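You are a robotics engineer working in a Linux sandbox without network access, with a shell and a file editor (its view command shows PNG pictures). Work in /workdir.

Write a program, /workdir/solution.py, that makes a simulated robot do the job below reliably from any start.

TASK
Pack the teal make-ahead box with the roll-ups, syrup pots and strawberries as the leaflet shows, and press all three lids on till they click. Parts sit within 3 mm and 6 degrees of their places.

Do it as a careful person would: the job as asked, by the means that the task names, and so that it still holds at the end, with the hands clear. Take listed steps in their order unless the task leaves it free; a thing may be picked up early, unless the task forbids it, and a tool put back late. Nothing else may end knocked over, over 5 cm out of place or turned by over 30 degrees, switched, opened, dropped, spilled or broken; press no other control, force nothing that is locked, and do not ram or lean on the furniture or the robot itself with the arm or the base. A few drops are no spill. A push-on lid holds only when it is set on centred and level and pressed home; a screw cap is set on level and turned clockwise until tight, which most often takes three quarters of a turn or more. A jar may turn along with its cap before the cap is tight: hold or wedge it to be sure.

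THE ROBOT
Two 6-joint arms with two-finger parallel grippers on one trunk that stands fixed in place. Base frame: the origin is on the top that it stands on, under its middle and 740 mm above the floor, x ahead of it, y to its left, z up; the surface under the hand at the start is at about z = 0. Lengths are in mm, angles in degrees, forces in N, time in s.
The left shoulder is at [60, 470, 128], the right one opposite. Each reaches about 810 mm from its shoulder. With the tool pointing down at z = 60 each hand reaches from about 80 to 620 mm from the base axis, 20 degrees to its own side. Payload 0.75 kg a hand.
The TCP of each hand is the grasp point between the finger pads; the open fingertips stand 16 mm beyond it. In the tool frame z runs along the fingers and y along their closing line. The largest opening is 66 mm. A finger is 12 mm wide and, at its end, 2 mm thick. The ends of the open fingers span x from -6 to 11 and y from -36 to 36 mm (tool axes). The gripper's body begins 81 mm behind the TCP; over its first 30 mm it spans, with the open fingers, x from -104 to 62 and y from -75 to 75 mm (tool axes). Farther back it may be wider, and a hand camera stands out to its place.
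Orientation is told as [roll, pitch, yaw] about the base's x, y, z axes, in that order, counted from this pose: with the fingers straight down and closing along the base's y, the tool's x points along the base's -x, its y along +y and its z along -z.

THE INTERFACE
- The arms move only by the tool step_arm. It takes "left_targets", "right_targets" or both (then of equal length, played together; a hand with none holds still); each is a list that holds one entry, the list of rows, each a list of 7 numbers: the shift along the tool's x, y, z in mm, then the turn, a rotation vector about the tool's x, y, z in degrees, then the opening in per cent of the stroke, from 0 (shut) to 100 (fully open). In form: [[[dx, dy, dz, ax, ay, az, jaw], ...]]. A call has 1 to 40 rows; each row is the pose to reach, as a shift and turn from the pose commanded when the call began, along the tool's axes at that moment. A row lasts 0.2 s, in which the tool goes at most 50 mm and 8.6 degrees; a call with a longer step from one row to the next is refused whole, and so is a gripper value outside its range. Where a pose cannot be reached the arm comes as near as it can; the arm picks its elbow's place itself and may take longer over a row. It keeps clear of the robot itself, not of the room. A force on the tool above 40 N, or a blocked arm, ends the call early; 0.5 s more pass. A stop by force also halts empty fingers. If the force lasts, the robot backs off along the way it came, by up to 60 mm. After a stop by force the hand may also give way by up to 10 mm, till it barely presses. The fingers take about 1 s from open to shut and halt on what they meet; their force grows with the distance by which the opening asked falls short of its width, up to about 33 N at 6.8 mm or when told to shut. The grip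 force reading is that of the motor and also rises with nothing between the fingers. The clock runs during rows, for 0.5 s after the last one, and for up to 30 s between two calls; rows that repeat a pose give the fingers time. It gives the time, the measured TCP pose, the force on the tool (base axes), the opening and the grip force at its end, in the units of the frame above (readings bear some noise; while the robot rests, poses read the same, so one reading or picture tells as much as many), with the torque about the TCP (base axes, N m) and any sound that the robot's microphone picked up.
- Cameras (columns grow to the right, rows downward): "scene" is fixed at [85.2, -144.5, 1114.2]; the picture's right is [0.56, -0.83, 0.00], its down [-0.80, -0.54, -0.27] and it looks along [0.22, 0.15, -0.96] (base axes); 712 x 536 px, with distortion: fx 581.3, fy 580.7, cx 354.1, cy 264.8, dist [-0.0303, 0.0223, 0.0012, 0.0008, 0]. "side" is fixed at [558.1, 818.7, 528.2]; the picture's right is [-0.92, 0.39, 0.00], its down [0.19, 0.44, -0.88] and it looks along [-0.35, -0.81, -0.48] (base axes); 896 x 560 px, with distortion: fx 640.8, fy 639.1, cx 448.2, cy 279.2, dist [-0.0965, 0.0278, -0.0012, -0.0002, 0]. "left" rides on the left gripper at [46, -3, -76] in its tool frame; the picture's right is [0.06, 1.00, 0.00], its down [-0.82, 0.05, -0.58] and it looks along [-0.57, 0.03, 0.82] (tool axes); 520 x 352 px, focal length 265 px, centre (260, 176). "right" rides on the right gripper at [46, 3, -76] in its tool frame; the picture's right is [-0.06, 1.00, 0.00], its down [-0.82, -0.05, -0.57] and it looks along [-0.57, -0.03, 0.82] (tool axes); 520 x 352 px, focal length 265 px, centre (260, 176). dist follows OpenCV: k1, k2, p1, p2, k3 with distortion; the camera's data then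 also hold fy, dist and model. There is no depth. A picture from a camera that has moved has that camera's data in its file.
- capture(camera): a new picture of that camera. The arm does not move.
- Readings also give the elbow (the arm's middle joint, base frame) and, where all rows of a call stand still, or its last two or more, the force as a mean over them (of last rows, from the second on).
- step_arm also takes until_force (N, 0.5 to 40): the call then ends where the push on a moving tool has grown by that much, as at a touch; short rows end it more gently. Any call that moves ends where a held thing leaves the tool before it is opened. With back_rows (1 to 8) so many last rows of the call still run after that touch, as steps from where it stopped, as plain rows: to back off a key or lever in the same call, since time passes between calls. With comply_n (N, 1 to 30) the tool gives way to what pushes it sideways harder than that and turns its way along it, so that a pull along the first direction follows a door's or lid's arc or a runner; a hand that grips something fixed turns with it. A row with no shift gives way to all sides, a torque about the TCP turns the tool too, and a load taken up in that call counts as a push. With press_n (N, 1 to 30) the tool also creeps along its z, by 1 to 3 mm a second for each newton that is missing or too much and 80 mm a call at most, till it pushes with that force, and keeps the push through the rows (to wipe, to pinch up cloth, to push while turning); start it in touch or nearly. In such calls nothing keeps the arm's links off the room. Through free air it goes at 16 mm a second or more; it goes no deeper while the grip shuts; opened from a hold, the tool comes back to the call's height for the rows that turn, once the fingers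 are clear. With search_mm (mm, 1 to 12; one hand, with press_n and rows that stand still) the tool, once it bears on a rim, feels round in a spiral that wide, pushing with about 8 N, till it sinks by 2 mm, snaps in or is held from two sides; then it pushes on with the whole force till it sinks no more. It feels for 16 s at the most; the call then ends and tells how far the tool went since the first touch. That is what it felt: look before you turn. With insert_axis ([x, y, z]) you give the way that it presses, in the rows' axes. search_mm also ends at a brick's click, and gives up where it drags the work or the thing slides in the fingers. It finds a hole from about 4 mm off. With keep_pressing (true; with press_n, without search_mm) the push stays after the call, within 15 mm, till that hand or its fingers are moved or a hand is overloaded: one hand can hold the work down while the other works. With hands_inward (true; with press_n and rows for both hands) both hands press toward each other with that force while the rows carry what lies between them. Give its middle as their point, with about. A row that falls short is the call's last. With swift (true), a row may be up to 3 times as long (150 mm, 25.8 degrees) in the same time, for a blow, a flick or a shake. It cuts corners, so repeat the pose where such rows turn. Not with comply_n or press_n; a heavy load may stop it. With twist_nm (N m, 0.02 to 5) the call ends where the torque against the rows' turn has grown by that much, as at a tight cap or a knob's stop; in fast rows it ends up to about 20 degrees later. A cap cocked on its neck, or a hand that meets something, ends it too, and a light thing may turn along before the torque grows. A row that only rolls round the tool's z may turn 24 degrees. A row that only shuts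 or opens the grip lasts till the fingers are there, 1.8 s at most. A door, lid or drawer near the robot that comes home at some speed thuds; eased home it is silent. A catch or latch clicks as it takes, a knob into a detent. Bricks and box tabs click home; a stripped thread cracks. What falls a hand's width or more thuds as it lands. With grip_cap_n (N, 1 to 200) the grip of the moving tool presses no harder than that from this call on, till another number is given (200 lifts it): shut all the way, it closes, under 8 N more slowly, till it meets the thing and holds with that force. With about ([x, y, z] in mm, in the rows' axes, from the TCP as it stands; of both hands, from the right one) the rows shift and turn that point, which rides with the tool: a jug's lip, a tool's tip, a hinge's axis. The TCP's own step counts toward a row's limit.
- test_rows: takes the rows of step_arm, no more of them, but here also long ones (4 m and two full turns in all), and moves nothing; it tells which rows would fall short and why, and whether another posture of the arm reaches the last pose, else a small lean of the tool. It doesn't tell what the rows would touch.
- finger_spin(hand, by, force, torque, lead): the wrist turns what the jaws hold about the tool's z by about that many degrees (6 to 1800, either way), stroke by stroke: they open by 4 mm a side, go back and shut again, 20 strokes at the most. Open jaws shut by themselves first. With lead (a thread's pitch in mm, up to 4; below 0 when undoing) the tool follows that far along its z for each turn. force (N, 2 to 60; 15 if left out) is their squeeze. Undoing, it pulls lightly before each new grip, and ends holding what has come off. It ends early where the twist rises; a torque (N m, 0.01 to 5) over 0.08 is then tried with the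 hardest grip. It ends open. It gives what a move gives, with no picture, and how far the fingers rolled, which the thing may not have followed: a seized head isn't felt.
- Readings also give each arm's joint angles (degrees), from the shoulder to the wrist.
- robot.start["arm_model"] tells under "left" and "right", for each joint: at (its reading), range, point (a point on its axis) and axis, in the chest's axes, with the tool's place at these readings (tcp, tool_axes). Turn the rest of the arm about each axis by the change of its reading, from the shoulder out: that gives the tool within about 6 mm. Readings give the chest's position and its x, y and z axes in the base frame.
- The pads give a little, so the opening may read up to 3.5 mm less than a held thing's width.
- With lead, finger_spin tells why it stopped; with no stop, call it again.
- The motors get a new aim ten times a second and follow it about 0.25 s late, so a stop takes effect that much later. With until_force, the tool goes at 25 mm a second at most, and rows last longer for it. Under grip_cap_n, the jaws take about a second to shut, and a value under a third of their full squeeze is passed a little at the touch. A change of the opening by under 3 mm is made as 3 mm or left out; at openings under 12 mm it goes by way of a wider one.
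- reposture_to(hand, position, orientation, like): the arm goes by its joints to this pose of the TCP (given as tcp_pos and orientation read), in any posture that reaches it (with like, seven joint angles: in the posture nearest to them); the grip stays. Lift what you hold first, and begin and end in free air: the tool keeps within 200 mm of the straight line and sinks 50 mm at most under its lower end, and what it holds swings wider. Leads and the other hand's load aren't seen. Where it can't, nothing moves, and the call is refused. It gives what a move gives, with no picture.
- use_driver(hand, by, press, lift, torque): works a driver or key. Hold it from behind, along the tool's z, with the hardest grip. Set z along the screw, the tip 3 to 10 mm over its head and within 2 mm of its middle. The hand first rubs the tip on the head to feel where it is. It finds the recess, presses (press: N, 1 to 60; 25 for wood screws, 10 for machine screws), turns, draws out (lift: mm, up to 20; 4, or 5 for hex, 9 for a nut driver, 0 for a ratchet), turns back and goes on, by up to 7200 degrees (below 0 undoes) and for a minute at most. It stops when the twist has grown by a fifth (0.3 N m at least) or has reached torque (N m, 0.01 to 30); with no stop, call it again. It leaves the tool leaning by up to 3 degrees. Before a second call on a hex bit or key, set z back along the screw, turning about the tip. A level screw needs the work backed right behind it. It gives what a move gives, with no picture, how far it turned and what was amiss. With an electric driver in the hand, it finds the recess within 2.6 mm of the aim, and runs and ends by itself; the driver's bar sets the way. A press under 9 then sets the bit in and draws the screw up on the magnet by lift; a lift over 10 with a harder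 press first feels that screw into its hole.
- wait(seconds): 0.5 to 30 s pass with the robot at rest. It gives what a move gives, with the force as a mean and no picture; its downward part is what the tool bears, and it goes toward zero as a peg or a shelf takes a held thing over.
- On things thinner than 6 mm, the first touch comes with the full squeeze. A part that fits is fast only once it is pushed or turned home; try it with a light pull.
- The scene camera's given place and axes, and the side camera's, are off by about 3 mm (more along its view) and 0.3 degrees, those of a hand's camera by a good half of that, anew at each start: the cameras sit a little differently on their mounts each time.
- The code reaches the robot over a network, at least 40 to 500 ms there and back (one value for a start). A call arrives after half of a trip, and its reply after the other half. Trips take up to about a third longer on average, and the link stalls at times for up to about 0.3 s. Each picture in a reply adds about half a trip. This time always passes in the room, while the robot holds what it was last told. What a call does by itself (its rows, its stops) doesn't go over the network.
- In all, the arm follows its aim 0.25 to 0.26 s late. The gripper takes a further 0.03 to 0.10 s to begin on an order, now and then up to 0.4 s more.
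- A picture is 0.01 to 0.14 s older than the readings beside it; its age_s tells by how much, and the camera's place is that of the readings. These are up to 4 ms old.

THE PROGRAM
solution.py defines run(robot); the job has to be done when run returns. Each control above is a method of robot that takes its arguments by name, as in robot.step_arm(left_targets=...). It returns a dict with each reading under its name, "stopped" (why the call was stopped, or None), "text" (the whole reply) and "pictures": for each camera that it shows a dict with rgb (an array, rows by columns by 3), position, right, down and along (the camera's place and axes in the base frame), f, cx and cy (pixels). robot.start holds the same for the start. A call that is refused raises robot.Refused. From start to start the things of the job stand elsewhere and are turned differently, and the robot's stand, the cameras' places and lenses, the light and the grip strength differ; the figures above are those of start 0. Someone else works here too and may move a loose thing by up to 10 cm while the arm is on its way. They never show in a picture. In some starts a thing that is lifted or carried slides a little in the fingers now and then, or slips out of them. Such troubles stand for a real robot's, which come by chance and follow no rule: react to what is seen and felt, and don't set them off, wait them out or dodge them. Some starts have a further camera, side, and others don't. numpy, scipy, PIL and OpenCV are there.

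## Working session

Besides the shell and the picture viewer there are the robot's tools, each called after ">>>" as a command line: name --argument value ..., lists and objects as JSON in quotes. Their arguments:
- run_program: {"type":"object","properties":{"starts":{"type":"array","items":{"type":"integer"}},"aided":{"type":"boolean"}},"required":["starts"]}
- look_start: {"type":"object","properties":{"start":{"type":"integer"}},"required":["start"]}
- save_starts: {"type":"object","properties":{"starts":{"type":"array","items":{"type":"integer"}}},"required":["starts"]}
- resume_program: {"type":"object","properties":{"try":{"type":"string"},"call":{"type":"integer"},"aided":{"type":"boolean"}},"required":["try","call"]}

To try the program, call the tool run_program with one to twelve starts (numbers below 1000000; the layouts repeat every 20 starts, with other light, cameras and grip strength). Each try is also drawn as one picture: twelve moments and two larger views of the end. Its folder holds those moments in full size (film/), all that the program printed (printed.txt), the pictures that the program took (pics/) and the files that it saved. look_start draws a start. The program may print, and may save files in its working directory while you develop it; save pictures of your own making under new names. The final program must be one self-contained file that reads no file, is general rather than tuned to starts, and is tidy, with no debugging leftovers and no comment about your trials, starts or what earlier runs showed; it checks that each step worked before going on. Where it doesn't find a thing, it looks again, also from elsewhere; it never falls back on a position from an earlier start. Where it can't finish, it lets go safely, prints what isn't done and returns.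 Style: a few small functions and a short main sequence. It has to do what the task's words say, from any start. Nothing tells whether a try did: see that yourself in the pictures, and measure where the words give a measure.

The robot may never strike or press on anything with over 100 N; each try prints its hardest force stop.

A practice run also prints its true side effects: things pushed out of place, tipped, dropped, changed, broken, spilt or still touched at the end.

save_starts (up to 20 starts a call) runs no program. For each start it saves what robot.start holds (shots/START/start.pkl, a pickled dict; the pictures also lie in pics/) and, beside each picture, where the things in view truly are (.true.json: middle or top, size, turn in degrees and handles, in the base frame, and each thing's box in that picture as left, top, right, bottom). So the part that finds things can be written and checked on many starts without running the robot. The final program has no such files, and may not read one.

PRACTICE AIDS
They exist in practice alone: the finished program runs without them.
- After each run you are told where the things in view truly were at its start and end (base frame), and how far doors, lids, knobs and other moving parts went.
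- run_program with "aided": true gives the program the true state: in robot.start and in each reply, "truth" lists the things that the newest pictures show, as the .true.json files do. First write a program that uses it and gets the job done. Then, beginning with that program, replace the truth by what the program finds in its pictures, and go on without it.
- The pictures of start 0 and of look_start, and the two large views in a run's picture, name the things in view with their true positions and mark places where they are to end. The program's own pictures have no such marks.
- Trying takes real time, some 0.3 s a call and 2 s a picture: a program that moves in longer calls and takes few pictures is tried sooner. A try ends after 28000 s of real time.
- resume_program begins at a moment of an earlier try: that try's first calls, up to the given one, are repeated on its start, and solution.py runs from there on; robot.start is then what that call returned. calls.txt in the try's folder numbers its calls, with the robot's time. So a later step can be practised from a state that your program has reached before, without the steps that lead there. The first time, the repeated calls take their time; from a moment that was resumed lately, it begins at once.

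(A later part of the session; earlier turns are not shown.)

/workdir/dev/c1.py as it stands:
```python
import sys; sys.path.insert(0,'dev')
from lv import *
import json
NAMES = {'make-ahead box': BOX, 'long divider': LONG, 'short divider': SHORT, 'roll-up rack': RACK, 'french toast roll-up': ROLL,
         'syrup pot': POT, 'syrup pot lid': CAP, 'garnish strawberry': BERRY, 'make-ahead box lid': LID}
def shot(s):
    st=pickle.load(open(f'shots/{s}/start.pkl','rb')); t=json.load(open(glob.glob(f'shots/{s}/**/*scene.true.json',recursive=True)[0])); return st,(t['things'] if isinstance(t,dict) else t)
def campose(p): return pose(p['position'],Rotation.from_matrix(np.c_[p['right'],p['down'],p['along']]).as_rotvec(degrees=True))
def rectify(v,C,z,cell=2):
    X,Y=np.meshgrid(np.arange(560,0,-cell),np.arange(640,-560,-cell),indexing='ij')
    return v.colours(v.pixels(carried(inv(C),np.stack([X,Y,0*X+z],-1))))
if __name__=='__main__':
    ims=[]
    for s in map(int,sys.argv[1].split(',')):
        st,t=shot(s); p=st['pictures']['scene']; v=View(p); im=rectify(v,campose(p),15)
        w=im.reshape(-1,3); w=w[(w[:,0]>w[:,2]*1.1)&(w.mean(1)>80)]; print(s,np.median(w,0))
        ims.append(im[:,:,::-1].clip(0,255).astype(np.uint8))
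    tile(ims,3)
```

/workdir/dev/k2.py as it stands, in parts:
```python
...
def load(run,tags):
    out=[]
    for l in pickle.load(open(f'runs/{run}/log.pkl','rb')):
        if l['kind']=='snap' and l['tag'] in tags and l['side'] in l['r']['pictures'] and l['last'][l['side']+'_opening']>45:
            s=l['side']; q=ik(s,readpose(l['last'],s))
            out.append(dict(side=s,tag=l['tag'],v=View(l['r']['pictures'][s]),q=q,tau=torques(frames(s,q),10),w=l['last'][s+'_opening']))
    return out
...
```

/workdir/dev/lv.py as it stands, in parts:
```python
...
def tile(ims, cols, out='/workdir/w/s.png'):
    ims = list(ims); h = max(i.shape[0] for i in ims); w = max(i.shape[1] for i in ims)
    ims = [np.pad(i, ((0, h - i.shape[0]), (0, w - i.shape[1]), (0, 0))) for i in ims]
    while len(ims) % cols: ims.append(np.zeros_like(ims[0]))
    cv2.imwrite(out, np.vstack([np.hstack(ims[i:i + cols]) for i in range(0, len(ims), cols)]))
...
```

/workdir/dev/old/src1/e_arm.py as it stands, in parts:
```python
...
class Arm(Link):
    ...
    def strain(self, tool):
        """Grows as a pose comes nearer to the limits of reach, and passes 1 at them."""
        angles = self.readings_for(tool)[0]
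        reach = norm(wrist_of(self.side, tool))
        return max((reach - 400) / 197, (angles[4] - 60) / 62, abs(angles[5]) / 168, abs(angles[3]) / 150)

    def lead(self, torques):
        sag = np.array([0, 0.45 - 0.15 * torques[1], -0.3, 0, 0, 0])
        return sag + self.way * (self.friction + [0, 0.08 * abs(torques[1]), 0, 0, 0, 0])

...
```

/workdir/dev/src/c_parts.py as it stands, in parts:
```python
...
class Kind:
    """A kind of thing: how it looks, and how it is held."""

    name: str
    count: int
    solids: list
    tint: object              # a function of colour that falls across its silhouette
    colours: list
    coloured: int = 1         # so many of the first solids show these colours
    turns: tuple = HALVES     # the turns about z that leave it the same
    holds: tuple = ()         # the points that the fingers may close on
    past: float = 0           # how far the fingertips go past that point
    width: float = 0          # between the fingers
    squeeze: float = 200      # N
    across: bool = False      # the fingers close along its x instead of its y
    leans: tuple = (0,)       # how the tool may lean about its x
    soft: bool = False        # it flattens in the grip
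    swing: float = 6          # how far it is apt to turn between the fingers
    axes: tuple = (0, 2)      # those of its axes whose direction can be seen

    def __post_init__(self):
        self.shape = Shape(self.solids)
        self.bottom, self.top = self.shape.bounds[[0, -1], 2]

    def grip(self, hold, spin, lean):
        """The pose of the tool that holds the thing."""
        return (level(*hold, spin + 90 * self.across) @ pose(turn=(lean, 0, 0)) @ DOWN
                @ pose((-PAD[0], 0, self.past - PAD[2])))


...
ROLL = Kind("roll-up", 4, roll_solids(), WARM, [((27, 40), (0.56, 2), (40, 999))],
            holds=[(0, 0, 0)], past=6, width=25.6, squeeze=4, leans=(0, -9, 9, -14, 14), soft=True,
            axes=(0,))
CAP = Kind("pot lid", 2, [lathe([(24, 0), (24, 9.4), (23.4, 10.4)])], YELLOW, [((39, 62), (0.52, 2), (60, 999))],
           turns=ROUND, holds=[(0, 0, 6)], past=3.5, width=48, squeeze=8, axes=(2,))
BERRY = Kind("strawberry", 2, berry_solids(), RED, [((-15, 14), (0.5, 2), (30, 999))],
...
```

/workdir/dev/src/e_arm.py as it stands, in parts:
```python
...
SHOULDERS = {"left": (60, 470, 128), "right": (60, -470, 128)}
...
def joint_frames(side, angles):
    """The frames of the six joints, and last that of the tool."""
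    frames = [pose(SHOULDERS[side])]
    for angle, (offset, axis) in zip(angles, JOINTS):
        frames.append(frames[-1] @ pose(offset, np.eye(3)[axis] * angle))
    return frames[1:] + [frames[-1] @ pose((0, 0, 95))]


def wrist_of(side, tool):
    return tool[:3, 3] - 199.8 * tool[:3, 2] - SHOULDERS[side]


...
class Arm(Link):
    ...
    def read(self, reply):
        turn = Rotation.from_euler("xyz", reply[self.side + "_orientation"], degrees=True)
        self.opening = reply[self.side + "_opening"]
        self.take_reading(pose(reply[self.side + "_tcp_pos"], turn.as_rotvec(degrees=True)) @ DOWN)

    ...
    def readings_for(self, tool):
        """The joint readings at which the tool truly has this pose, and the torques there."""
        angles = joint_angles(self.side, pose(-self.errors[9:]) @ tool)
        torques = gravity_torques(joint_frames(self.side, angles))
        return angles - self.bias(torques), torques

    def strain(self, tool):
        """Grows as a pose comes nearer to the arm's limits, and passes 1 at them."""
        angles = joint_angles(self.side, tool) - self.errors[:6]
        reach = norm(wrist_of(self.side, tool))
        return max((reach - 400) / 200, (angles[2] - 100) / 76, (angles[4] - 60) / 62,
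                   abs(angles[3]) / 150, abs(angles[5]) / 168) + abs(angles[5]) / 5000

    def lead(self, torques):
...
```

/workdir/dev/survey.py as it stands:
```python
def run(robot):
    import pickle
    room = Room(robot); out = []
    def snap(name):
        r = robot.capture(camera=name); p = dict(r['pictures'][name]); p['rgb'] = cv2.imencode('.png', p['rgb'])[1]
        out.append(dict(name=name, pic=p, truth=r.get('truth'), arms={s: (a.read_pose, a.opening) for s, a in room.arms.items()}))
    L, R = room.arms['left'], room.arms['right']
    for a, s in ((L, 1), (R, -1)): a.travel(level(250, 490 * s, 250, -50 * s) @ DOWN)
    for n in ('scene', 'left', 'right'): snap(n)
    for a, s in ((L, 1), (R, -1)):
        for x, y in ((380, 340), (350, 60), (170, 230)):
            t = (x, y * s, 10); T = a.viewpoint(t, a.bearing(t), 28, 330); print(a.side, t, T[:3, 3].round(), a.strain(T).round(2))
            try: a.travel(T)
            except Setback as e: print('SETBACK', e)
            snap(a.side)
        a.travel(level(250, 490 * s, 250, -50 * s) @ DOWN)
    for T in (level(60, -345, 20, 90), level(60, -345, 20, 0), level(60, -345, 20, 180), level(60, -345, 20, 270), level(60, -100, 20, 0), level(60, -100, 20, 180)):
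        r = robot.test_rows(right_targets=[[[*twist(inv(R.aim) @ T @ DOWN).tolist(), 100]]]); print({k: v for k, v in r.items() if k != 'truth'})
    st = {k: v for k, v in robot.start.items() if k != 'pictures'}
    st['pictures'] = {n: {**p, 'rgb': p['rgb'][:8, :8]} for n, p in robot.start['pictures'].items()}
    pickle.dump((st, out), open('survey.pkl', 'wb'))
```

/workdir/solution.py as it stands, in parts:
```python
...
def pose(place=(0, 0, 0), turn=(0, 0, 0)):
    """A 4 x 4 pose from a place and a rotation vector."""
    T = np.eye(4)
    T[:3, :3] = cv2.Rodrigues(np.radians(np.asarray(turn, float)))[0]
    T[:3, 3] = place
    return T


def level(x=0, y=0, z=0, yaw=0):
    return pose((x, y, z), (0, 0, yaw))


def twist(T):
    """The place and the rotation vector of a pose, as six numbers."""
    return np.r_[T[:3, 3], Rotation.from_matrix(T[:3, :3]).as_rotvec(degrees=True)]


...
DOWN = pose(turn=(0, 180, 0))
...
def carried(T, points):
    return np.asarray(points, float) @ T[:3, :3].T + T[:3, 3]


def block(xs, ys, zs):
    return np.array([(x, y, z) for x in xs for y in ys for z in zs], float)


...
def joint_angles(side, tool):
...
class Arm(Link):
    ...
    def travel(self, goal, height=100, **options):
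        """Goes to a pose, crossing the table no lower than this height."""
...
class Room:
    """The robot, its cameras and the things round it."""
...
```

```bash
cd /workdir; cat > dev/reachmap.py <<'E'


def run(robot):
    room = Room(robot); R = room.arms['right']
    R.travel(level(200, -300, 200, 50) @ DOWN)
    for bearing in (80,):
      for z in (18, 50, 90):
        for tilt in (0, -8, -16, -24):
            line = []
            for yaw in (0, 30, 60, 90, 130, -45):
                lo, hi = 70, 230
                while hi - lo > 4:
                    r = (lo + hi) / 2
                    T = level(60, -470, z, bearing) @ level(r) @ pose(turn=(0, -tilt, 0)) @ level(yaw=yaw) @ DOWN
                    rep = robot.test_rows(right_targets=[[[*twist(inv(R.aim) @ T).tolist(), 100]]])
                    if 'every row' in rep['text']: hi = r
                    else: lo = r; why = rep['text'][40:90]
                line.append((yaw, round(hi), round(joint_angles('right', T)[4])))
            print(bearing, z, tilt, line, why)
E
cat dev/src/*.py dev/reachmap.py > solution.py
```

```text
(no output)
```

>>> run_program --starts '[11]' --aided true

```text
start 11: the program ran to its end; ended at 29 s after 433 calls; force stops 0; side effects: none; picture: runs/013_start11/film.png
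truly, at the start (base frame, mm): make-ahead box middle [372.0, -2.0, 28.0], turned -97.0 degrees; long divider middle [283.0, -260.0, 27.0], turned -90.0 degrees; short divider middle [243.0, -225.0, 27.0], turned -90.0 degrees; roll-up rack middle [405.0, 398.0, 24.0], turned -89.0 degrees; french toast roll-up middle [481.0, 245.0, 22.0], turned -89.0 degrees; french toast roll-up middle [425.0, 244.0, 22.0], turned -89.0 degrees; french toast roll-up middle [369.0, 243.0, 22.0], turned -89.0 degrees; french toast roll-up middle [313.0, 242.0, 22.0], turned -89.0 degrees; syrup pot middle [254.0, 426.0, 21.0], turned -89.0 degrees; garnish strawberry middle [250.0, 275.0, 21.0], turned -89.0 degrees; syrup pot middle [275.0, 364.0, 21.0], turned -61.0 degrees; garnish strawberry middle [251.0, 201.0, 21.0], turned -89.0 degrees; syrup pot lid middle [59.0, -339.0, 5.0], turned 138.0 degrees; syrup pot lid middle [266.0, -430.0, 9.0], turned -121.0 degrees; make-ahead box lid middle [415.0, -315.0, 18.0], turned -90.0 degrees; roll-up tray middle [361.0, 313.0, 9.0], turned -89.0 degrees
truly, at the end (base frame, mm): make-ahead box middle [372.0, -2.0, 28.0], turned -97.0 degrees; long divider middle [283.0, -260.0, 27.0], turned -90.0 degrees; short divider middle [243.0, -225.0, 27.0], turned -90.0 degrees; roll-up rack middle [405.0, 398.0, 24.0], turned -89.0 degrees; french toast roll-up middle [481.0, 245.0, 22.0], turned -89.0 degrees; french toast roll-up middle [425.0, 244.0, 22.0], turned -89.0 degrees; french toast roll-up middle [369.0, 243.0, 22.0], turned -89.0 degrees; french toast roll-up middle [313.0, 242.0, 22.0], turned -89.0 degrees; syrup pot middle [254.0, 426.0, 21.0], turned -89.0 degrees; garnish strawberry middle [250.0, 275.0, 21.0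], turned -89.0 degrees; syrup pot middle [275.0, 364.0, 21.0], turned -61.0 degrees; garnish strawberry middle [251.0, 201.0, 21.0], turned -89.0 degrees; syrup pot lid middle [59.0, -339.0, 5.0], turned 138.0 degrees; syrup pot lid middle [266.0, -430.0, 9.0], turned -121.0 degrees; make-ahead box lid middle [415.0, -315.0, 18.0], turned -90.0 degrees; box lid tray middle [365.0, -315.0, 8.0], turned -90.0 degrees
80 18 0 [(0, 132, 47), (30, 158, 45), (60, 168, 45), (90, 162, 45), (130, 162, 45), (-45, 165, 45)] 1: the arm would meet the robot's body; short by 1
80 18 -8 [(0, 125, 53), (30, 148, 52), (60, 160, 52), (90, 155, 52), (130, 155, 52), (-45, 158, 52)] 1: the arm would meet the robot's body; short by 1
80 18 -16 [(0, 118, 58), (30, 140, 58), (60, 152, 58), (90, 148, 58), (130, 145, 58), (-45, 150, 58)] 1: the arm would meet the robot's body; short by 6
80 18 -24 [(0, 115, 63), (30, 132, 63), (60, 142, 63), (90, 140, 63), (130, 138, 63), (-45, 140, 63)] 1: the arm would meet the robot's body; short by 7
80 50 0 [(0, 122, 60), (30, 150, 56), (60, 162, 55), (90, 160, 55), (130, 155, 56), (-45, 152, 56)] 1: the arm would meet the robot's body; short by 4
80 50 -8 [(0, 118, 64), (30, 140, 62), (60, 155, 61), (90, 152, 61), (130, 148, 61), (-45, 145, 62)] 1: the arm would meet the robot's body; short by 7
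80 50 -16 [(0, 118, 68), (30, 135, 67), (60, 148, 67), (90, 145, 67), (130, 140, 67), (-45, 140, 67)] 1: the arm would meet the robot's body; short by 6
80 50 -24 [(0, 120, 72), (30, 132, 72), (60, 142, 72), (90, 140, 72), (130, 135, 72), (-45, 135, 72)] 1: the arm would meet the robot's body; short by 9
80 90 0 [(0, 115, 73), (30, 135, 69), (60, 142, 68), (90, 140, 69), (130, 130, 70), (-45, 132, 69)] 1: the arm would meet the robot's body; short by 6
80 90 -8 [(0, 115, 76), (30, 132, 73), (60, 140, 73), (90, 138, 73), (130, 132, 73), (-45, 132, 73)] 1: the arm would meet the robot's body; short by 8
80 90 -16 [(0, 118, 79), (30, 132, 78), (60, 140, 77), (90, 138, 77), (130, 128, 78), (-45, 132, 78)] 1: the arm would meet the robot's body; short by 4
80 90 -24 [(0, 120, 83), (30, 132, 82), (60, 138, 82), (90, 105, 84), (130, 120, 83), (-45, 122, 82)] 1: the arm would meet the robot's body; short by 4
```

```bash
cd /workdir; python3 - <<'E'
def sub(f, a, b):
    s=open(f).read(); assert s.count(a)==1, (f,a); open(f,'w').write(s.replace(a,b))
f='/workdir/dev/src/e_arm.py'
sub(f,'''        angles = joint_angles(self.side, tool) - self.errors[:6]
        reach = norm(wrist_of(self.side, tool))
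        return max((reach - 400) / 200, (angles[2] - 100) / 76, (angles[4] - 60) / 62,
                   abs(angles[3]) / 150, abs(angles[5]) / 168) + abs(angles[5]) / 5000
''','''        angles = self.readings_for(tool)[0]
        knuckles = carried(joint_frames(self.side, angles)[-1], block((-28, 28), (-58, 58), [-50]))
        near = norm((knuckles - SHOULDERS[self.side])[:, :2], axis=1).min()
        far = norm(wrist_of(self.side, tool))
        return max((far - 400) / 200, (170 - near) / 66, (angles[4] - 60) / 62,
                   abs(angles[3]) / 150, abs(angles[5]) / 168) + abs(angles[5]) / 5000
''')
f='/workdir/dev/src/c_parts.py'
sub(f,'leans: tuple = (0,)       # how the tool may lean about its x','leans: tuple = ((0, 0),)  # how the tool may lean, sideways and backward')
sub(f,'pose(turn=(lean, 0, 0))','pose(turn=(*lean, 0))')
sub(f,'leans=(0, -9, 9, -14, 14), soft=True,\n            axes=(0,))','soft=True, axes=(0,),\n            leans=[(lean, 0) for lean in (0, -9, 9, -14, 14)])')
sub(f,'width=48, squeeze=8, axes=(2,))','width=48, squeeze=8, axes=(2,),\n           leans=[(0, 0), (0, 16)])')
s=open('/workdir/dev/survey.py').read()
a=s.index('    for T in (level(60'); b=s.index("    st = {k")
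open('/workdir/dev/survey.py','w').write((s[:a]+s[b:]).replace("; print(a.side, t, T[:3, 3].round(), a.strain(T).round(2))",""))
E
cat dev/src/*.py dev/survey.py > solution.py; python3 -c "import solution"
```

```text
(no output)
```

>>> run_program --starts '[22,23,24,25,26,27,28,29,30]' --aided true

```text
start 22: the program crashed; ended at 27 s after 20 calls; force stops 0; side effects: none; picture: runs/014_start22/film.png
truly, at the start (base frame, mm): make-ahead box middle [314.0, 85.0, 28.0], turned -93.0 degrees; long divider middle [283.0, -160.0, 27.0], turned -90.0 degrees; short divider middle [243.0, -125.0, 27.0], turned -90.0 degrees; roll-up rack middle [400.0, 489.0, 24.0], turned -90.0 degrees; french toast roll-up middle [474.0, 334.0, 22.0], turned -90.0 degrees; french toast roll-up middle [418.0, 334.0, 22.0], turned -90.0 degrees; french toast roll-up middle [362.0, 334.0, 22.0], turned -90.0 degrees; french toast roll-up middle [306.0, 334.0, 22.0], turned -90.0 degrees; syrup pot middle [250.0, 519.0, 21.0], turned -90.0 degrees; garnish strawberry middle [244.0, 369.0, 21.0], turned -90.0 degrees; syrup pot middle [266.0, 442.0, 21.0], turned -26.0 degrees; garnish strawberry middle [244.0, 294.0, 21.0], turned -90.0 degrees; syrup pot lid middle [104.0, -283.0, 5.0], turned -76.0 degrees; syrup pot lid middle [255.0, -325.0, 9.0], turned -90.0 degrees; make-ahead box lid middle [411.0, -180.0, 18.0], turned 89.0 degrees; roll-up tray middle [356.0, 404.0, 9.0], turned -90.0 degrees
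truly, at the end (base frame, mm): make-ahead box middle [314.0, 85.0, 28.0], turned -93.0 degrees; long divider middle [283.0, -160.0, 27.0], turned -90.0 degrees; short divider middle [243.0, -125.0, 27.0], turned -90.0 degrees; roll-up rack middle [400.0, 489.0, 24.0], turned -90.0 degrees; french toast roll-up middle [474.0, 334.0, 22.0], turned -90.0 degrees; french toast roll-up middle [418.0, 334.0, 22.0], turned -90.0 degrees; french toast roll-up middle [362.0, 334.0, 22.0], turned -90.0 degrees; french toast roll-up middle [306.0, 334.0, 22.0], turned -90.0 degrees; syrup pot middle [250.0, 519.0, 21.0], turned -90.0 degrees; garnish strawberry middle [244.0, 369.0, 21.0], turned -90.0 degrees; syrup pot middle [266.0, 442.0, 21.0], turned -26.0 degrees; garnish strawberry middle [244.0, 294.0, 21.0], turned -90.0 degrees; syrup pot lid middle [104.0, -283.0, 5.0], turned -76.0 degrees; syrup pot lid middle [255.0, -325.0, 9.0], turned -90.0 degrees; make-ahead box lid middle [411.0, -180.0, 18.0], turned 89.0 degrees; box lid tray middle [365.0, -215.0, 8.0], turned -90.0 degrees
SETBACK stopped in row 8 (right hand): the arm was blocked (upper arm on something outside); the commanded pose is now the measured one
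Traceback (most recent call last):
  File "solution.py", line 920, in run
    a.travel(level(250, 490 * s, 250, -50 * s) @ DOWN)
    ~~~~~~~~^^^^^^^^^^^^^^^^^^^^^^^^^^^^^^^^^^^^^^^^^^
  File "solution.py", line 747, in travel
    self.move(*[raised(T, z - T[2, 3]) for T in (self.pose, goal) if T[2, 3] < z - 3], goal, **options)
    ~~~~~~~~~^^^^^^^^^^^^^^^^^^^^^^^^^^^^^^^^^^^^^^^^^^^^^^^^^^^^^^^^^^^^^^^^^^^^^^^^^^^^^^^^^^^^^^^^^^
  File "solution.py", line 735, in move
    self.send(aims + aims[-1:], **options)
    ~~~~~~~~~^^^^^^^^^^^^^^^^^^^^^^^^^^^^^
  File "solution.py", line 726, in send
    raise Setback(reply["stopped"])
<run_path>.Setback: stopped in row 3 (right hand): the arm was blocked (upper arm on something outside); the commanded pose is now the measured one

start 23: the program ran to its end; ended at 35 s after 19 calls; force stops 0; side effects: none; picture: runs/014_start23/film.png
truly, at the start (base frame, mm): make-ahead box middle [363.0, -5.0, 28.0], turned -92.0 degrees; long divider middle [283.0, -260.0, 27.0], turned -90.0 degrees; short divider middle [243.0, -225.0, 27.0], turned -90.0 degrees; roll-up rack middle [410.0, 380.0, 24.0], turned -90.0 degrees; french toast roll-up middle [484.0, 225.0, 22.0], turned -90.0 degrees; french toast roll-up middle [428.0, 225.0, 22.0], turned -90.0 degrees; french toast roll-up middle [372.0, 225.0, 22.0], turned -90.0 degrees; french toast roll-up middle [316.0, 225.0, 22.0], turned -90.0 degrees; syrup pot middle [239.0, 432.0, 21.0], turned -100.0 degrees; garnish strawberry middle [253.0, 260.0, 21.0], turned -90.0 degrees; syrup pot middle [260.0, 335.0, 21.0], turned -90.0 degrees; garnish strawberry middle [253.0, 185.0, 21.0], turned -90.0 degrees; syrup pot lid middle [139.0,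 -303.0, 5.0], turned 36.0 degrees; syrup pot lid middle [255.0, -425.0, 9.0], turned -90.0 degrees; make-ahead box lid middle [415.0, -315.0, 18.0], turned -90.0 degrees; roll-up tray middle [365.0, 295.0, 9.0], turned -90.0 degrees
truly, at the end (base frame, mm): make-ahead box middle [363.0, -5.0, 28.0], turned -92.0 degrees; long divider middle [283.0, -260.0, 27.0], turned -90.0 degrees; short divider middle [243.0, -225.0, 27.0], turned -90.0 degrees; roll-up rack middle [410.0, 380.0, 24.0], turned -90.0 degrees; french toast roll-up middle [484.0, 225.0, 22.0], turned -90.0 degrees; french toast roll-up middle [428.0, 225.0, 22.0], turned -90.0 degrees; french toast roll-up middle [372.0, 225.0, 22.0], turned -90.0 degrees; french toast roll-up middle [316.0, 225.0, 22.0], turned -90.0 degrees; syrup pot middle [239.0, 432.0, 21.0], turned -100.0 degrees; garnish strawberry middle [253.0, 260.0, 21.0], turned -90.0 degrees; syrup pot middle [260.0, 335.0, 21.0], turned -90.0 degrees; garnish strawberry middle [253.0, 185.0, 21.0], turned -90.0 degrees; syrup pot lid middle [139.0, -303.0, 5.0], turned 36.0 degrees; syrup pot lid middle [255.0, -425.0, 9.0], turned -90.0 degrees; make-ahead box lid middle [415.0, -315.0, 18.0], turned -90.0 degrees; box lid tray middle [365.0, -315.0, 8.0], turned -90.0 degrees

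start 24: the program ran to its end; ended at 27 s after 19 calls; force stops 0; side effects: none; picture: runs/014_start24/film.png
truly, at the start (base frame, mm): make-ahead box middle [337.0, -18.0, 28.0], turned -92.0 degrees; long divider middle [283.0, -260.0, 27.0], turned -90.0 degrees; short divider middle [243.0, -225.0, 27.0], turned -90.0 degrees; roll-up rack middle [399.0, 349.0, 25.0], turned -87.0 degrees; french toast roll-up middle [484.0, 225.0, 22.0], turned -90.0 degrees; french toast roll-up middle [428.0, 225.0, 22.0], turned -90.0 degrees; french toast roll-up middle [372.0, 225.0, 22.0], turned -90.0 degrees; french toast roll-up middle [316.0, 225.0, 22.0], turned -90.0 degrees; syrup pot middle [269.0, 432.0, 21.0], turned 171.0 degrees; garnish strawberry middle [253.0, 260.0, 21.0], turned -90.0 degrees; syrup pot middle [260.0, 335.0, 21.0], turned -90.0 degrees; garnish strawberry middle [253.0, 185.0, 21.0], turned -90.0 degrees; syrup pot lid middle [109.0, -269.0, 5.0], turned -92.0 degrees; syrup pot lid middle [255.0, -425.0, 9.0], turned -90.0 degrees; make-ahead box lid middle [415.0, -315.0, 18.0], turned -90.0 degrees; roll-up tray middle [365.0, 295.0, 9.0], turned -90.0 degrees
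truly, at the end (base frame, mm): make-ahead box middle [337.0, -18.0, 28.0], turned -92.0 degrees; long divider middle [283.0, -260.0, 27.0], turned -90.0 degrees; short divider middle [243.0, -225.0, 27.0], turned -90.0 degrees; roll-up rack middle [399.0, 349.0, 25.0], turned -87.0 degrees; french toast roll-up middle [484.0, 225.0, 22.0], turned -90.0 degrees; french toast roll-up middle [428.0, 225.0, 22.0], turned -90.0 degrees; french toast roll-up middle [372.0, 225.0, 22.0], turned -90.0 degrees; french toast roll-up middle [316.0, 225.0, 22.0], turned -90.0 degrees; syrup pot middle [269.0, 432.0, 21.0], turned 171.0 degrees; garnish strawberry middle [253.0, 260.0, 21.0], turned -90.0 degrees; syrup pot middle [260.0, 335.0, 21.0], turned -90.0 degrees; garnish strawberry middle [253.0, 185.0, 21.0], turned -90.0 degrees; syrup pot lid middle [109.0, -269.0, 5.0], turned -92.0 degrees; syrup pot lid middle [255.0, -425.0, 9.0], turned -90.0 degrees; make-ahead box lid middle [415.0, -315.0, 18.0], turned -90.0 degrees; box lid tray middle [365.0, -315.0, 8.0], turned -90.0 degrees

start 25: the program ran to its end; ended at 31 s after 19 calls; force stops 0; side effects: none; picture: runs/014_start25/film.png
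truly, at the start (base frame, mm): make-ahead box middle [294.0, -12.0, 28.0], turned -5.0 degrees; long divider middle [283.0, -260.0, 27.0], turned -90.0 degrees; short divider middle [243.0, -225.0, 27.0], turned -90.0 degrees; roll-up rack middle [410.0, 380.0, 24.0], turned -90.0 degrees; french toast roll-up middle [485.0, 254.0, 22.0], turned 108.0 degrees; french toast roll-up middle [430.0, 225.0, 22.0], turned -90.0 degrees; french toast roll-up middle [374.0, 225.0, 22.0], turned -90.0 degrees; french toast roll-up middle [318.0, 225.0, 22.0], turned -90.0 degrees; syrup pot middle [260.0, 410.0, 21.0], turned -90.0 degrees; garnish strawberry middle [253.0, 260.0, 21.0], turned -90.0 degrees; syrup pot middle [260.0, 335.0, 21.0], turned -90.0 degrees; garnish strawberry middle [253.0, 185.0, 21.0], turned -90.0 degrees; syrup pot lid middle [112.0, -308.0, 5.0], turned -100.0 degrees; syrup pot lid middle [255.0, -425.0, 9.0], turned -90.0 degrees; make-ahead box lid middle [415.0, -315.0, 18.0], turned -90.0 degrees; roll-up tray middle [365.0, 295.0, 9.0], turned -90.0 degrees
truly, at the end (base frame, mm): make-ahead box middle [294.0, -12.0, 28.0], turned -5.0 degrees; long divider middle [283.0, -260.0, 27.0], turned -90.0 degrees; short divider middle [243.0, -225.0, 27.0], turned -90.0 degrees; roll-up rack middle [410.0, 380.0, 24.0], turned -90.0 degrees; french toast roll-up middle [485.0, 254.0, 22.0], turned 108.0 degrees; french toast roll-up middle [430.0, 225.0, 22.0], turned -90.0 degrees; french toast roll-up middle [374.0, 225.0, 22.0], turned -90.0 degrees; french toast roll-up middle [318.0, 225.0, 22.0], turned -90.0 degrees; syrup pot middle [260.0, 410.0, 21.0], turned -90.0 degrees; garnish strawberry middle [253.0, 260.0, 21.0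], turned -90.0 degrees; syrup pot middle [260.0, 335.0, 21.0], turned -90.0 degrees; garnish strawberry middle [253.0, 185.0, 21.0], turned -90.0 degrees; syrup pot lid middle [112.0, -308.0, 5.0], turned -100.0 degrees; syrup pot lid middle [255.0, -425.0, 9.0], turned -90.0 degrees; make-ahead box lid middle [415.0, -315.0, 18.0], turned -90.0 degrees; box lid tray middle [365.0, -315.0, 8.0], turned -90.0 degrees

start 26: the program ran to its end; ended at 32 s after 19 calls; force stops 0; side effects: none; picture: runs/014_start26/film.png
truly, at the start (base frame, mm): make-ahead box middle [367.0, -14.0, 28.0], turned -90.0 degrees; long divider middle [113.0, -264.0, 23.0], turned -69.0 degrees; short divider middle [243.0, -225.0, 27.0], turned -90.0 degrees; roll-up rack middle [391.0, 386.0, 24.0], turned -86.0 degrees; french toast roll-up middle [475.0, 236.0, 22.0], turned -86.0 degrees; french toast roll-up middle [419.0, 232.0, 22.0], turned -86.0 degrees; french toast roll-up middle [363.0, 229.0, 22.0], turned -86.0 degrees; french toast roll-up middle [307.0, 225.0, 22.0], turned -86.0 degrees; syrup pot middle [240.0, 407.0, 21.0], turned -86.0 degrees; garnish strawberry middle [242.0, 256.0, 21.0], turned -86.0 degrees; syrup pot middle [264.0, 330.0, 21.0], turned -148.0 degrees; garnish strawberry middle [247.0, 182.0, 21.0], turned -86.0 degrees; syrup pot lid middle [245.0, -345.0, 9.0], turned -90.0 degrees; syrup pot lid middle [272.0, -441.0, 9.0], turned -143.0 degrees; make-ahead box lid middle [415.0, -315.0, 18.0], turned -90.0 degrees; roll-up tray middle [352.0, 298.0, 9.0], turned -86.0 degrees
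truly, at the end (base frame, mm): make-ahead box middle [367.0, -14.0, 28.0], turned -90.0 degrees; long divider middle [113.0, -264.0, 23.0], turned -69.0 degrees; short divider middle [243.0, -225.0, 27.0], turned -90.0 degrees; roll-up rack middle [391.0, 386.0, 24.0], turned -86.0 degrees; french toast roll-up middle [475.0, 236.0, 22.0], turned -86.0 degrees; french toast roll-up middle [419.0, 232.0, 22.0], turned -86.0 degrees; french toast roll-up middle [363.0, 229.0, 22.0], turned -86.0 degrees; french toast roll-up middle [307.0, 225.0, 22.0], turned -86.0 degrees; syrup pot middle [240.0, 407.0, 21.0], turned -86.0 degrees; garnish strawberry middle [242.0, 256.0, 21.0], turned -86.0 degrees; syrup pot middle [264.0, 330.0, 21.0], turned -148.0 degrees; garnish strawberry middle [247.0, 182.0, 21.0], turned -86.0 degrees; syrup pot lid middle [245.0, -345.0, 9.0], turned -90.0 degrees; syrup pot lid middle [272.0, -441.0, 9.0], turned -143.0 degrees; make-ahead box lid middle [415.0, -315.0, 18.0], turned -90.0 degrees; box lid tray middle [365.0, -315.0, 8.0], turned -90.0 degrees

start 27: the program crashed; ended at 30 s after 19 calls; force stops 0; side effects: none; picture: runs/014_start27/film.png
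truly, at the start (base frame, mm): make-ahead box middle [305.0, 90.0, 28.0], turned -14.0 degrees; long divider middle [283.0, -160.0, 27.0], turned -90.0 degrees; short divider middle [243.0, -125.0, 27.0], turned -90.0 degrees; roll-up rack middle [400.0, 482.0, 24.0], turned -89.0 degrees; french toast roll-up middle [476.0, 328.0, 22.0], turned -89.0 degrees; french toast roll-up middle [420.0, 327.0, 22.0], turned -89.0 degrees; french toast roll-up middle [365.0, 326.0, 22.0], turned -89.0 degrees; french toast roll-up middle [309.0, 325.0, 22.0], turned -89.0 degrees; syrup pot middle [258.0, 528.0, 21.0], turned 100.0 degrees; garnish strawberry middle [245.0, 359.0, 21.0], turned -89.0 degrees; syrup pot middle [265.0, 439.0, 21.0], turned 130.0 degrees; garnish strawberry middle [246.0, 284.0, 21.0], turned -89.0 degrees; syrup pot lid middle [113.0, -170.0, 5.0], turned -68.0 degrees; syrup pot lid middle [276.0, -324.0, 9.0], turned 73.0 degrees; make-ahead box lid middle [415.0, -215.0, 18.0], turned -90.0 degrees; box lid tray middle [365.0, -215.0, 8.0], turned -90.0 degrees
truly, at the end (base frame, mm): make-ahead box middle [305.0, 90.0, 28.0], turned -14.0 degrees; long divider middle [283.0, -160.0, 27.0], turned -90.0 degrees; short divider middle [243.0, -125.0, 27.0], turned -90.0 degrees; roll-up rack middle [400.0, 482.0, 24.0], turned -89.0 degrees; french toast roll-up middle [476.0, 328.0, 22.0], turned -89.0 degrees; french toast roll-up middle [420.0, 327.0, 22.0], turned -89.0 degrees; french toast roll-up middle [365.0, 326.0, 22.0], turned -89.0 degrees; french toast roll-up middle [309.0, 325.0, 22.0], turned -89.0 degrees; syrup pot middle [258.0, 528.0, 21.0], turned 100.0 degrees; garnish strawberry middle [245.0, 359.0, 21.0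], turned -89.0 degrees; syrup pot middle [265.0, 439.0, 21.0], turned 130.0 degrees; garnish strawberry middle [246.0, 284.0, 21.0], turned -89.0 degrees; syrup pot lid middle [113.0, -170.0, 5.0], turned -68.0 degrees; syrup pot lid middle [276.0, -324.0, 9.0], turned 73.0 degrees; make-ahead box lid middle [415.0, -215.0, 18.0], turned -90.0 degrees; box lid tray middle [365.0, -215.0, 8.0], turned -90.0 degrees
SETBACK stopped in row 8 (right hand): the arm was blocked (upper arm on something outside); the commanded pose is now the measured one
Traceback (most recent call last):
  File "solution.py", line 920, in run
    a.travel(level(250, 490 * s, 250, -50 * s) @ DOWN)
    ~~~~~~~~^^^^^^^^^^^^^^^^^^^^^^^^^^^^^^^^^^^^^^^^^^
  File "solution.py", line 747, in travel
    self.move(*[raised(T, z - T[2, 3]) for T in (self.pose, goal) if T[2, 3] < z - 3], goal, **options)
    ~~~~~~~~~^^^^^^^^^^^^^^^^^^^^^^^^^^^^^^^^^^^^^^^^^^^^^^^^^^^^^^^^^^^^^^^^^^^^^^^^^^^^^^^^^^^^^^^^^^
  File "solution.py", line 735, in move
    self.send(aims + aims[-1:], **options)
    ~~~~~~~~~^^^^^^^^^^^^^^^^^^^^^^^^^^^^^
  File "solution.py", line 726, in send
    raise Setback(reply["stopped"])
<run_path>.Setback: stopped in row 3 (right hand): the arm was blocked (upper arm on something outside); the commanded pose is now the measured one

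start 28: the program ran to its end; ended at 26 s after 19 calls; force stops 0; side effects: none; picture: runs/014_start28/film.png
truly, at the start (base frame, mm): make-ahead box middle [363.0, -12.0, 28.0], turned -23.0 degrees; long divider middle [283.0, -260.0, 27.0], turned -90.0 degrees; short divider middle [243.0, -225.0, 27.0], turned -90.0 degrees; roll-up rack middle [410.0, 380.0, 24.0], turned -90.0 degrees; french toast roll-up middle [484.0, 225.0, 22.0], turned -90.0 degrees; french toast roll-up middle [428.0, 225.0, 22.0], turned -90.0 degrees; french toast roll-up middle [372.0, 225.0, 22.0], turned -90.0 degrees; french toast roll-up middle [316.0, 225.0, 22.0], turned -90.0 degrees; syrup pot middle [260.0, 410.0, 21.0], turned -90.0 degrees; garnish strawberry middle [253.0, 260.0, 21.0], turned -90.0 degrees; syrup pot middle [260.0, 335.0, 21.0], turned -90.0 degrees; garnish strawberry middle [253.0, 185.0, 21.0], turned -90.0 degrees; syrup pot lid middle [53.0, -272.0, 5.0], turned 47.0 degrees; syrup pot lid middle [255.0, -425.0, 9.0], turned -90.0 degrees; make-ahead box lid middle [415.0, -315.0, 18.0], turned -90.0 degrees; roll-up tray middle [365.0, 295.0, 9.0], turned -90.0 degrees
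truly, at the end (base frame, mm): make-ahead box middle [363.0, -12.0, 28.0], turned -23.0 degrees; long divider middle [283.0, -260.0, 27.0], turned -90.0 degrees; short divider middle [243.0, -225.0, 27.0], turned -90.0 degrees; roll-up rack middle [410.0, 380.0, 24.0], turned -90.0 degrees; french toast roll-up middle [484.0, 225.0, 22.0], turned -90.0 degrees; french toast roll-up middle [428.0, 225.0, 22.0], turned -90.0 degrees; french toast roll-up middle [372.0, 225.0, 22.0], turned -90.0 degrees; french toast roll-up middle [316.0, 225.0, 22.0], turned -90.0 degrees; syrup pot middle [260.0, 410.0, 21.0], turned -90.0 degrees; garnish strawberry middle [253.0, 260.0, 21.0], turned -90.0 degrees; syrup pot middle [260.0, 335.0, 21.0], turned -90.0 degrees; garnish strawberry middle [253.0, 185.0, 21.0], turned -90.0 degrees; syrup pot lid middle [53.0, -272.0, 5.0], turned 47.0 degrees; syrup pot lid middle [255.0, -425.0, 9.0], turned -90.0 degrees; make-ahead box lid middle [415.0, -315.0, 18.0], turned -90.0 degrees; box lid tray middle [365.0, -315.0, 8.0], turned -90.0 degrees

start 29: the program crashed; ended at 24 s after 19 calls; force stops 0; side effects: none; picture: runs/014_start29/film.png
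truly, at the start (base frame, mm): make-ahead box middle [328.0, 100.0, 28.0], turned -89.0 degrees; long divider middle [283.0, -160.0, 27.0], turned -90.0 degrees; short divider middle [243.0, -125.0, 27.0], turned -90.0 degrees; roll-up rack middle [418.0, 449.0, 25.0], turned -97.0 degrees; french toast roll-up middle [484.0, 325.0, 22.0], turned -90.0 degrees; french toast roll-up middle [428.0, 325.0, 22.0], turned -90.0 degrees; french toast roll-up middle [372.0, 325.0, 22.0], turned -90.0 degrees; french toast roll-up middle [316.0, 325.0, 22.0], turned -90.0 degrees; syrup pot middle [260.0, 510.0, 21.0], turned -90.0 degrees; garnish strawberry middle [253.0, 360.0, 21.0], turned -90.0 degrees; syrup pot middle [260.0, 435.0, 21.0], turned -90.0 degrees; garnish strawberry middle [253.0, 285.0, 21.0], turned -90.0 degrees; syrup pot lid middle [140.0, -298.0, 5.0], turned -79.0 degrees; syrup pot lid middle [255.0, -325.0, 9.0], turned -90.0 degrees; make-ahead box lid middle [415.0, -215.0, 18.0], turned -90.0 degrees; box lid tray middle [365.0, -215.0, 8.0], turned -90.0 degrees
truly, at the end (base frame, mm): make-ahead box middle [328.0, 100.0, 28.0], turned -89.0 degrees; long divider middle [283.0, -160.0, 27.0], turned -90.0 degrees; short divider middle [243.0, -125.0, 27.0], turned -90.0 degrees; roll-up rack middle [418.0, 449.0, 25.0], turned -97.0 degrees; french toast roll-up middle [484.0, 325.0, 22.0], turned -90.0 degrees; french toast roll-up middle [428.0, 325.0, 22.0], turned -90.0 degrees; french toast roll-up middle [372.0, 325.0, 22.0], turned -90.0 degrees; french toast roll-up middle [316.0, 325.0, 22.0], turned -90.0 degrees; syrup pot middle [260.0, 510.0, 21.0], turned -90.0 degrees; garnish strawberry middle [253.0, 360.0, 21.0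], turned -90.0 degrees; syrup pot middle [260.0, 435.0, 21.0], turned -90.0 degrees; garnish strawberry middle [253.0, 285.0, 21.0], turned -90.0 degrees; syrup pot lid middle [140.0, -298.0, 5.0], turned -79.0 degrees; syrup pot lid middle [255.0, -325.0, 9.0], turned -90.0 degrees; make-ahead box lid middle [415.0, -215.0, 18.0], turned -90.0 degrees; box lid tray middle [365.0, -215.0, 8.0], turned -90.0 degrees
SETBACK stopped in row 8 (right hand): the arm was blocked (upper arm on something outside); the commanded pose is now the measured one
Traceback (most recent call last):
  File "solution.py", line 920, in run
    a.travel(level(250, 490 * s, 250, -50 * s) @ DOWN)
    ~~~~~~~~^^^^^^^^^^^^^^^^^^^^^^^^^^^^^^^^^^^^^^^^^^
  File "solution.py", line 747, in travel
    self.move(*[raised(T, z - T[2, 3]) for T in (self.pose, goal) if T[2, 3] < z - 3], goal, **options)
    ~~~~~~~~~^^^^^^^^^^^^^^^^^^^^^^^^^^^^^^^^^^^^^^^^^^^^^^^^^^^^^^^^^^^^^^^^^^^^^^^^^^^^^^^^^^^^^^^^^^
  File "solution.py", line 735, in move
    self.send(aims + aims[-1:], **options)
    ~~~~~~~~~^^^^^^^^^^^^^^^^^^^^^^^^^^^^^
  File "solution.py", line 726, in send
    raise Setback(reply["stopped"])
<run_path>.Setback: stopped in row 3 (right hand): the arm was blocked (upper arm on something outside); the commanded pose is now the measured one

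start 30: the program ran to its end; ended at 26 s after 19 calls; force stops 0; side effects: none; picture: runs/014_start30/film.png
truly, at the start (base frame, mm): make-ahead box middle [344.0, 45.0, 28.0], turned -88.0 degrees; long divider middle [283.0, -210.0, 27.0], turned -90.0 degrees; short divider middle [243.0, -175.0, 27.0], turned -90.0 degrees; roll-up rack middle [410.0, 430.0, 24.0], turned -90.0 degrees; french toast roll-up middle [484.0, 275.0, 22.0], turned -90.0 degrees; french toast roll-up middle [428.0, 275.0, 22.0], turned -90.0 degrees; french toast roll-up middle [372.0, 275.0, 22.0], turned -90.0 degrees; french toast roll-up middle [316.0, 275.0, 22.0], turned -90.0 degrees; syrup pot middle [260.0, 460.0, 21.0], turned -90.0 degrees; garnish strawberry middle [253.0, 310.0, 21.0], turned -90.0 degrees; syrup pot middle [260.0, 385.0, 21.0], turned -90.0 degrees; garnish strawberry middle [253.0, 235.0, 21.0], turned -90.0 degrees; syrup pot lid middle [68.0, -238.0, 5.0], turned 120.0 degrees; syrup pot lid middle [249.0, -389.0, 9.0], turned 156.0 degrees; make-ahead box lid middle [415.0, -265.0, 18.0], turned -90.0 degrees; box lid tray middle [365.0, -265.0, 8.0], turned -90.0 degrees
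truly, at the end (base frame, mm): make-ahead box middle [344.0, 45.0, 28.0], turned -88.0 degrees; long divider middle [283.0, -210.0, 27.0], turned -90.0 degrees; short divider middle [243.0, -175.0, 27.0], turned -90.0 degrees; roll-up rack middle [410.0, 430.0, 24.0], turned -90.0 degrees; french toast roll-up middle [484.0, 275.0, 22.0], turned -90.0 degrees; french toast roll-up middle [428.0, 275.0, 22.0], turned -90.0 degrees; french toast roll-up middle [372.0, 275.0, 22.0], turned -90.0 degrees; french toast roll-up middle [316.0, 275.0, 22.0], turned -90.0 degrees; syrup pot middle [260.0, 460.0, 21.0], turned -90.0 degrees; garnish strawberry middle [253.0, 310.0, 21.0], turned -90.0 degrees; syrup pot middle [260.0, 385.0, 21.0], turned -90.0 degrees; garnish strawberry middle [253.0, 235.0, 21.0], turned -90.0 degrees; syrup pot lid middle [68.0, -238.0, 5.0], turned 120.0 degrees; syrup pot lid middle [249.0, -389.0, 9.0], turned 156.0 degrees; make-ahead box lid middle [415.0, -265.0, 18.0], turned -90.0 degrees; roll-up tray middle [365.0, 345.0, 9.0], turned -90.0 degrees
SETBACK stopped in row 10 (right hand): the arm was blocked (upper arm on something outside); the commanded pose is now the measured one
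```

```bash
cd /workdir; tail -5 runs/014_start22/calls.txt | cut -c1-300; tail -6 runs/014_start30/calls.txt | cut -c1-300; ls runs/014_start30 runs/014_start30/film runs/014_start22/pics; cat > dev/r1.py <<'E'
import sys; sys.path.insert(0,'dev')
from c1 import *
st,out=pickle.load(open('runs/014_start30/survey.pkl','rb'))
T=out[-1]['arms']['right'][0]; a=joint_angles('right',T); F=joint_frames('right',a); print(a, carried(F[1],(0,0,300)), F[2][:3,3])
st,out=pickle.load(open('runs/014_start23/survey.pkl','rb'))
T=out[-1]['arms']['right'][0]; a=joint_angles('right',T); F=joint_frames('right',a); print(a, carried(F[1],(0,0,300)), F[2][:3,3])
ims=[]
for r in ('014_start23','014_start30','011_start0','014_start25'):
    st,out=pickle.load(open(f'runs/{r}/survey.pkl','rb')); p=out[0]['pic']; ims.append(cv2.imdecode(p['rgb'],1)[:,:,::-1])
tile(ims,2)
E
python3 dev/r1.py
```

```text
16 23.2 s step_arm
17 23.4 s capture
18 25.6 s step_arm
19 25.8 s capture
20 27.1 s step_arm
14 17.7 s capture
15 20.1 s step_arm
16 20.2 s capture
17 22.9 s step_arm
18 23.0 s capture
19 25.4 s step_arm
runs/014_start22/pics:
000_left.json
000_left.png
000_right.json
000_right.png
000_scene.json
000_scene.png
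000_side.json
000_side.png
004_scene.json
004_scene.png
005_left.json
005_left.png
006_right.json
006_right.png
008_left.json
008_left.png
011_left.json
011_left.png
013_left.json
013_left.png
018_right.json
018_right.png
021_right.json
021_right.png
023_right.json
023_right.png

runs/014_start30:
calls.txt
film
film.png
pics
printed.txt
solution.py
survey.pkl

runs/014_start30/film:
00_0s.png
01_5s.png
02_5s.png
03_5s.png
04_5s.png
05_10s.png
06_10s.png
07_16s.png
08_16s.png
09_23s.png
10_23s.png
11_26s.png
[ 61.42 -35.03 122.04  -0.08  89.58  -2.08] [ -22.38 -621.2   373.67] [   0.95 -578.37  407.85]
[ 64.68 -40.94 124.8    0.03  91.74  -0.42] [ -24.08 -647.68  354.63] [  -4.84 -607.02  393.64]
```

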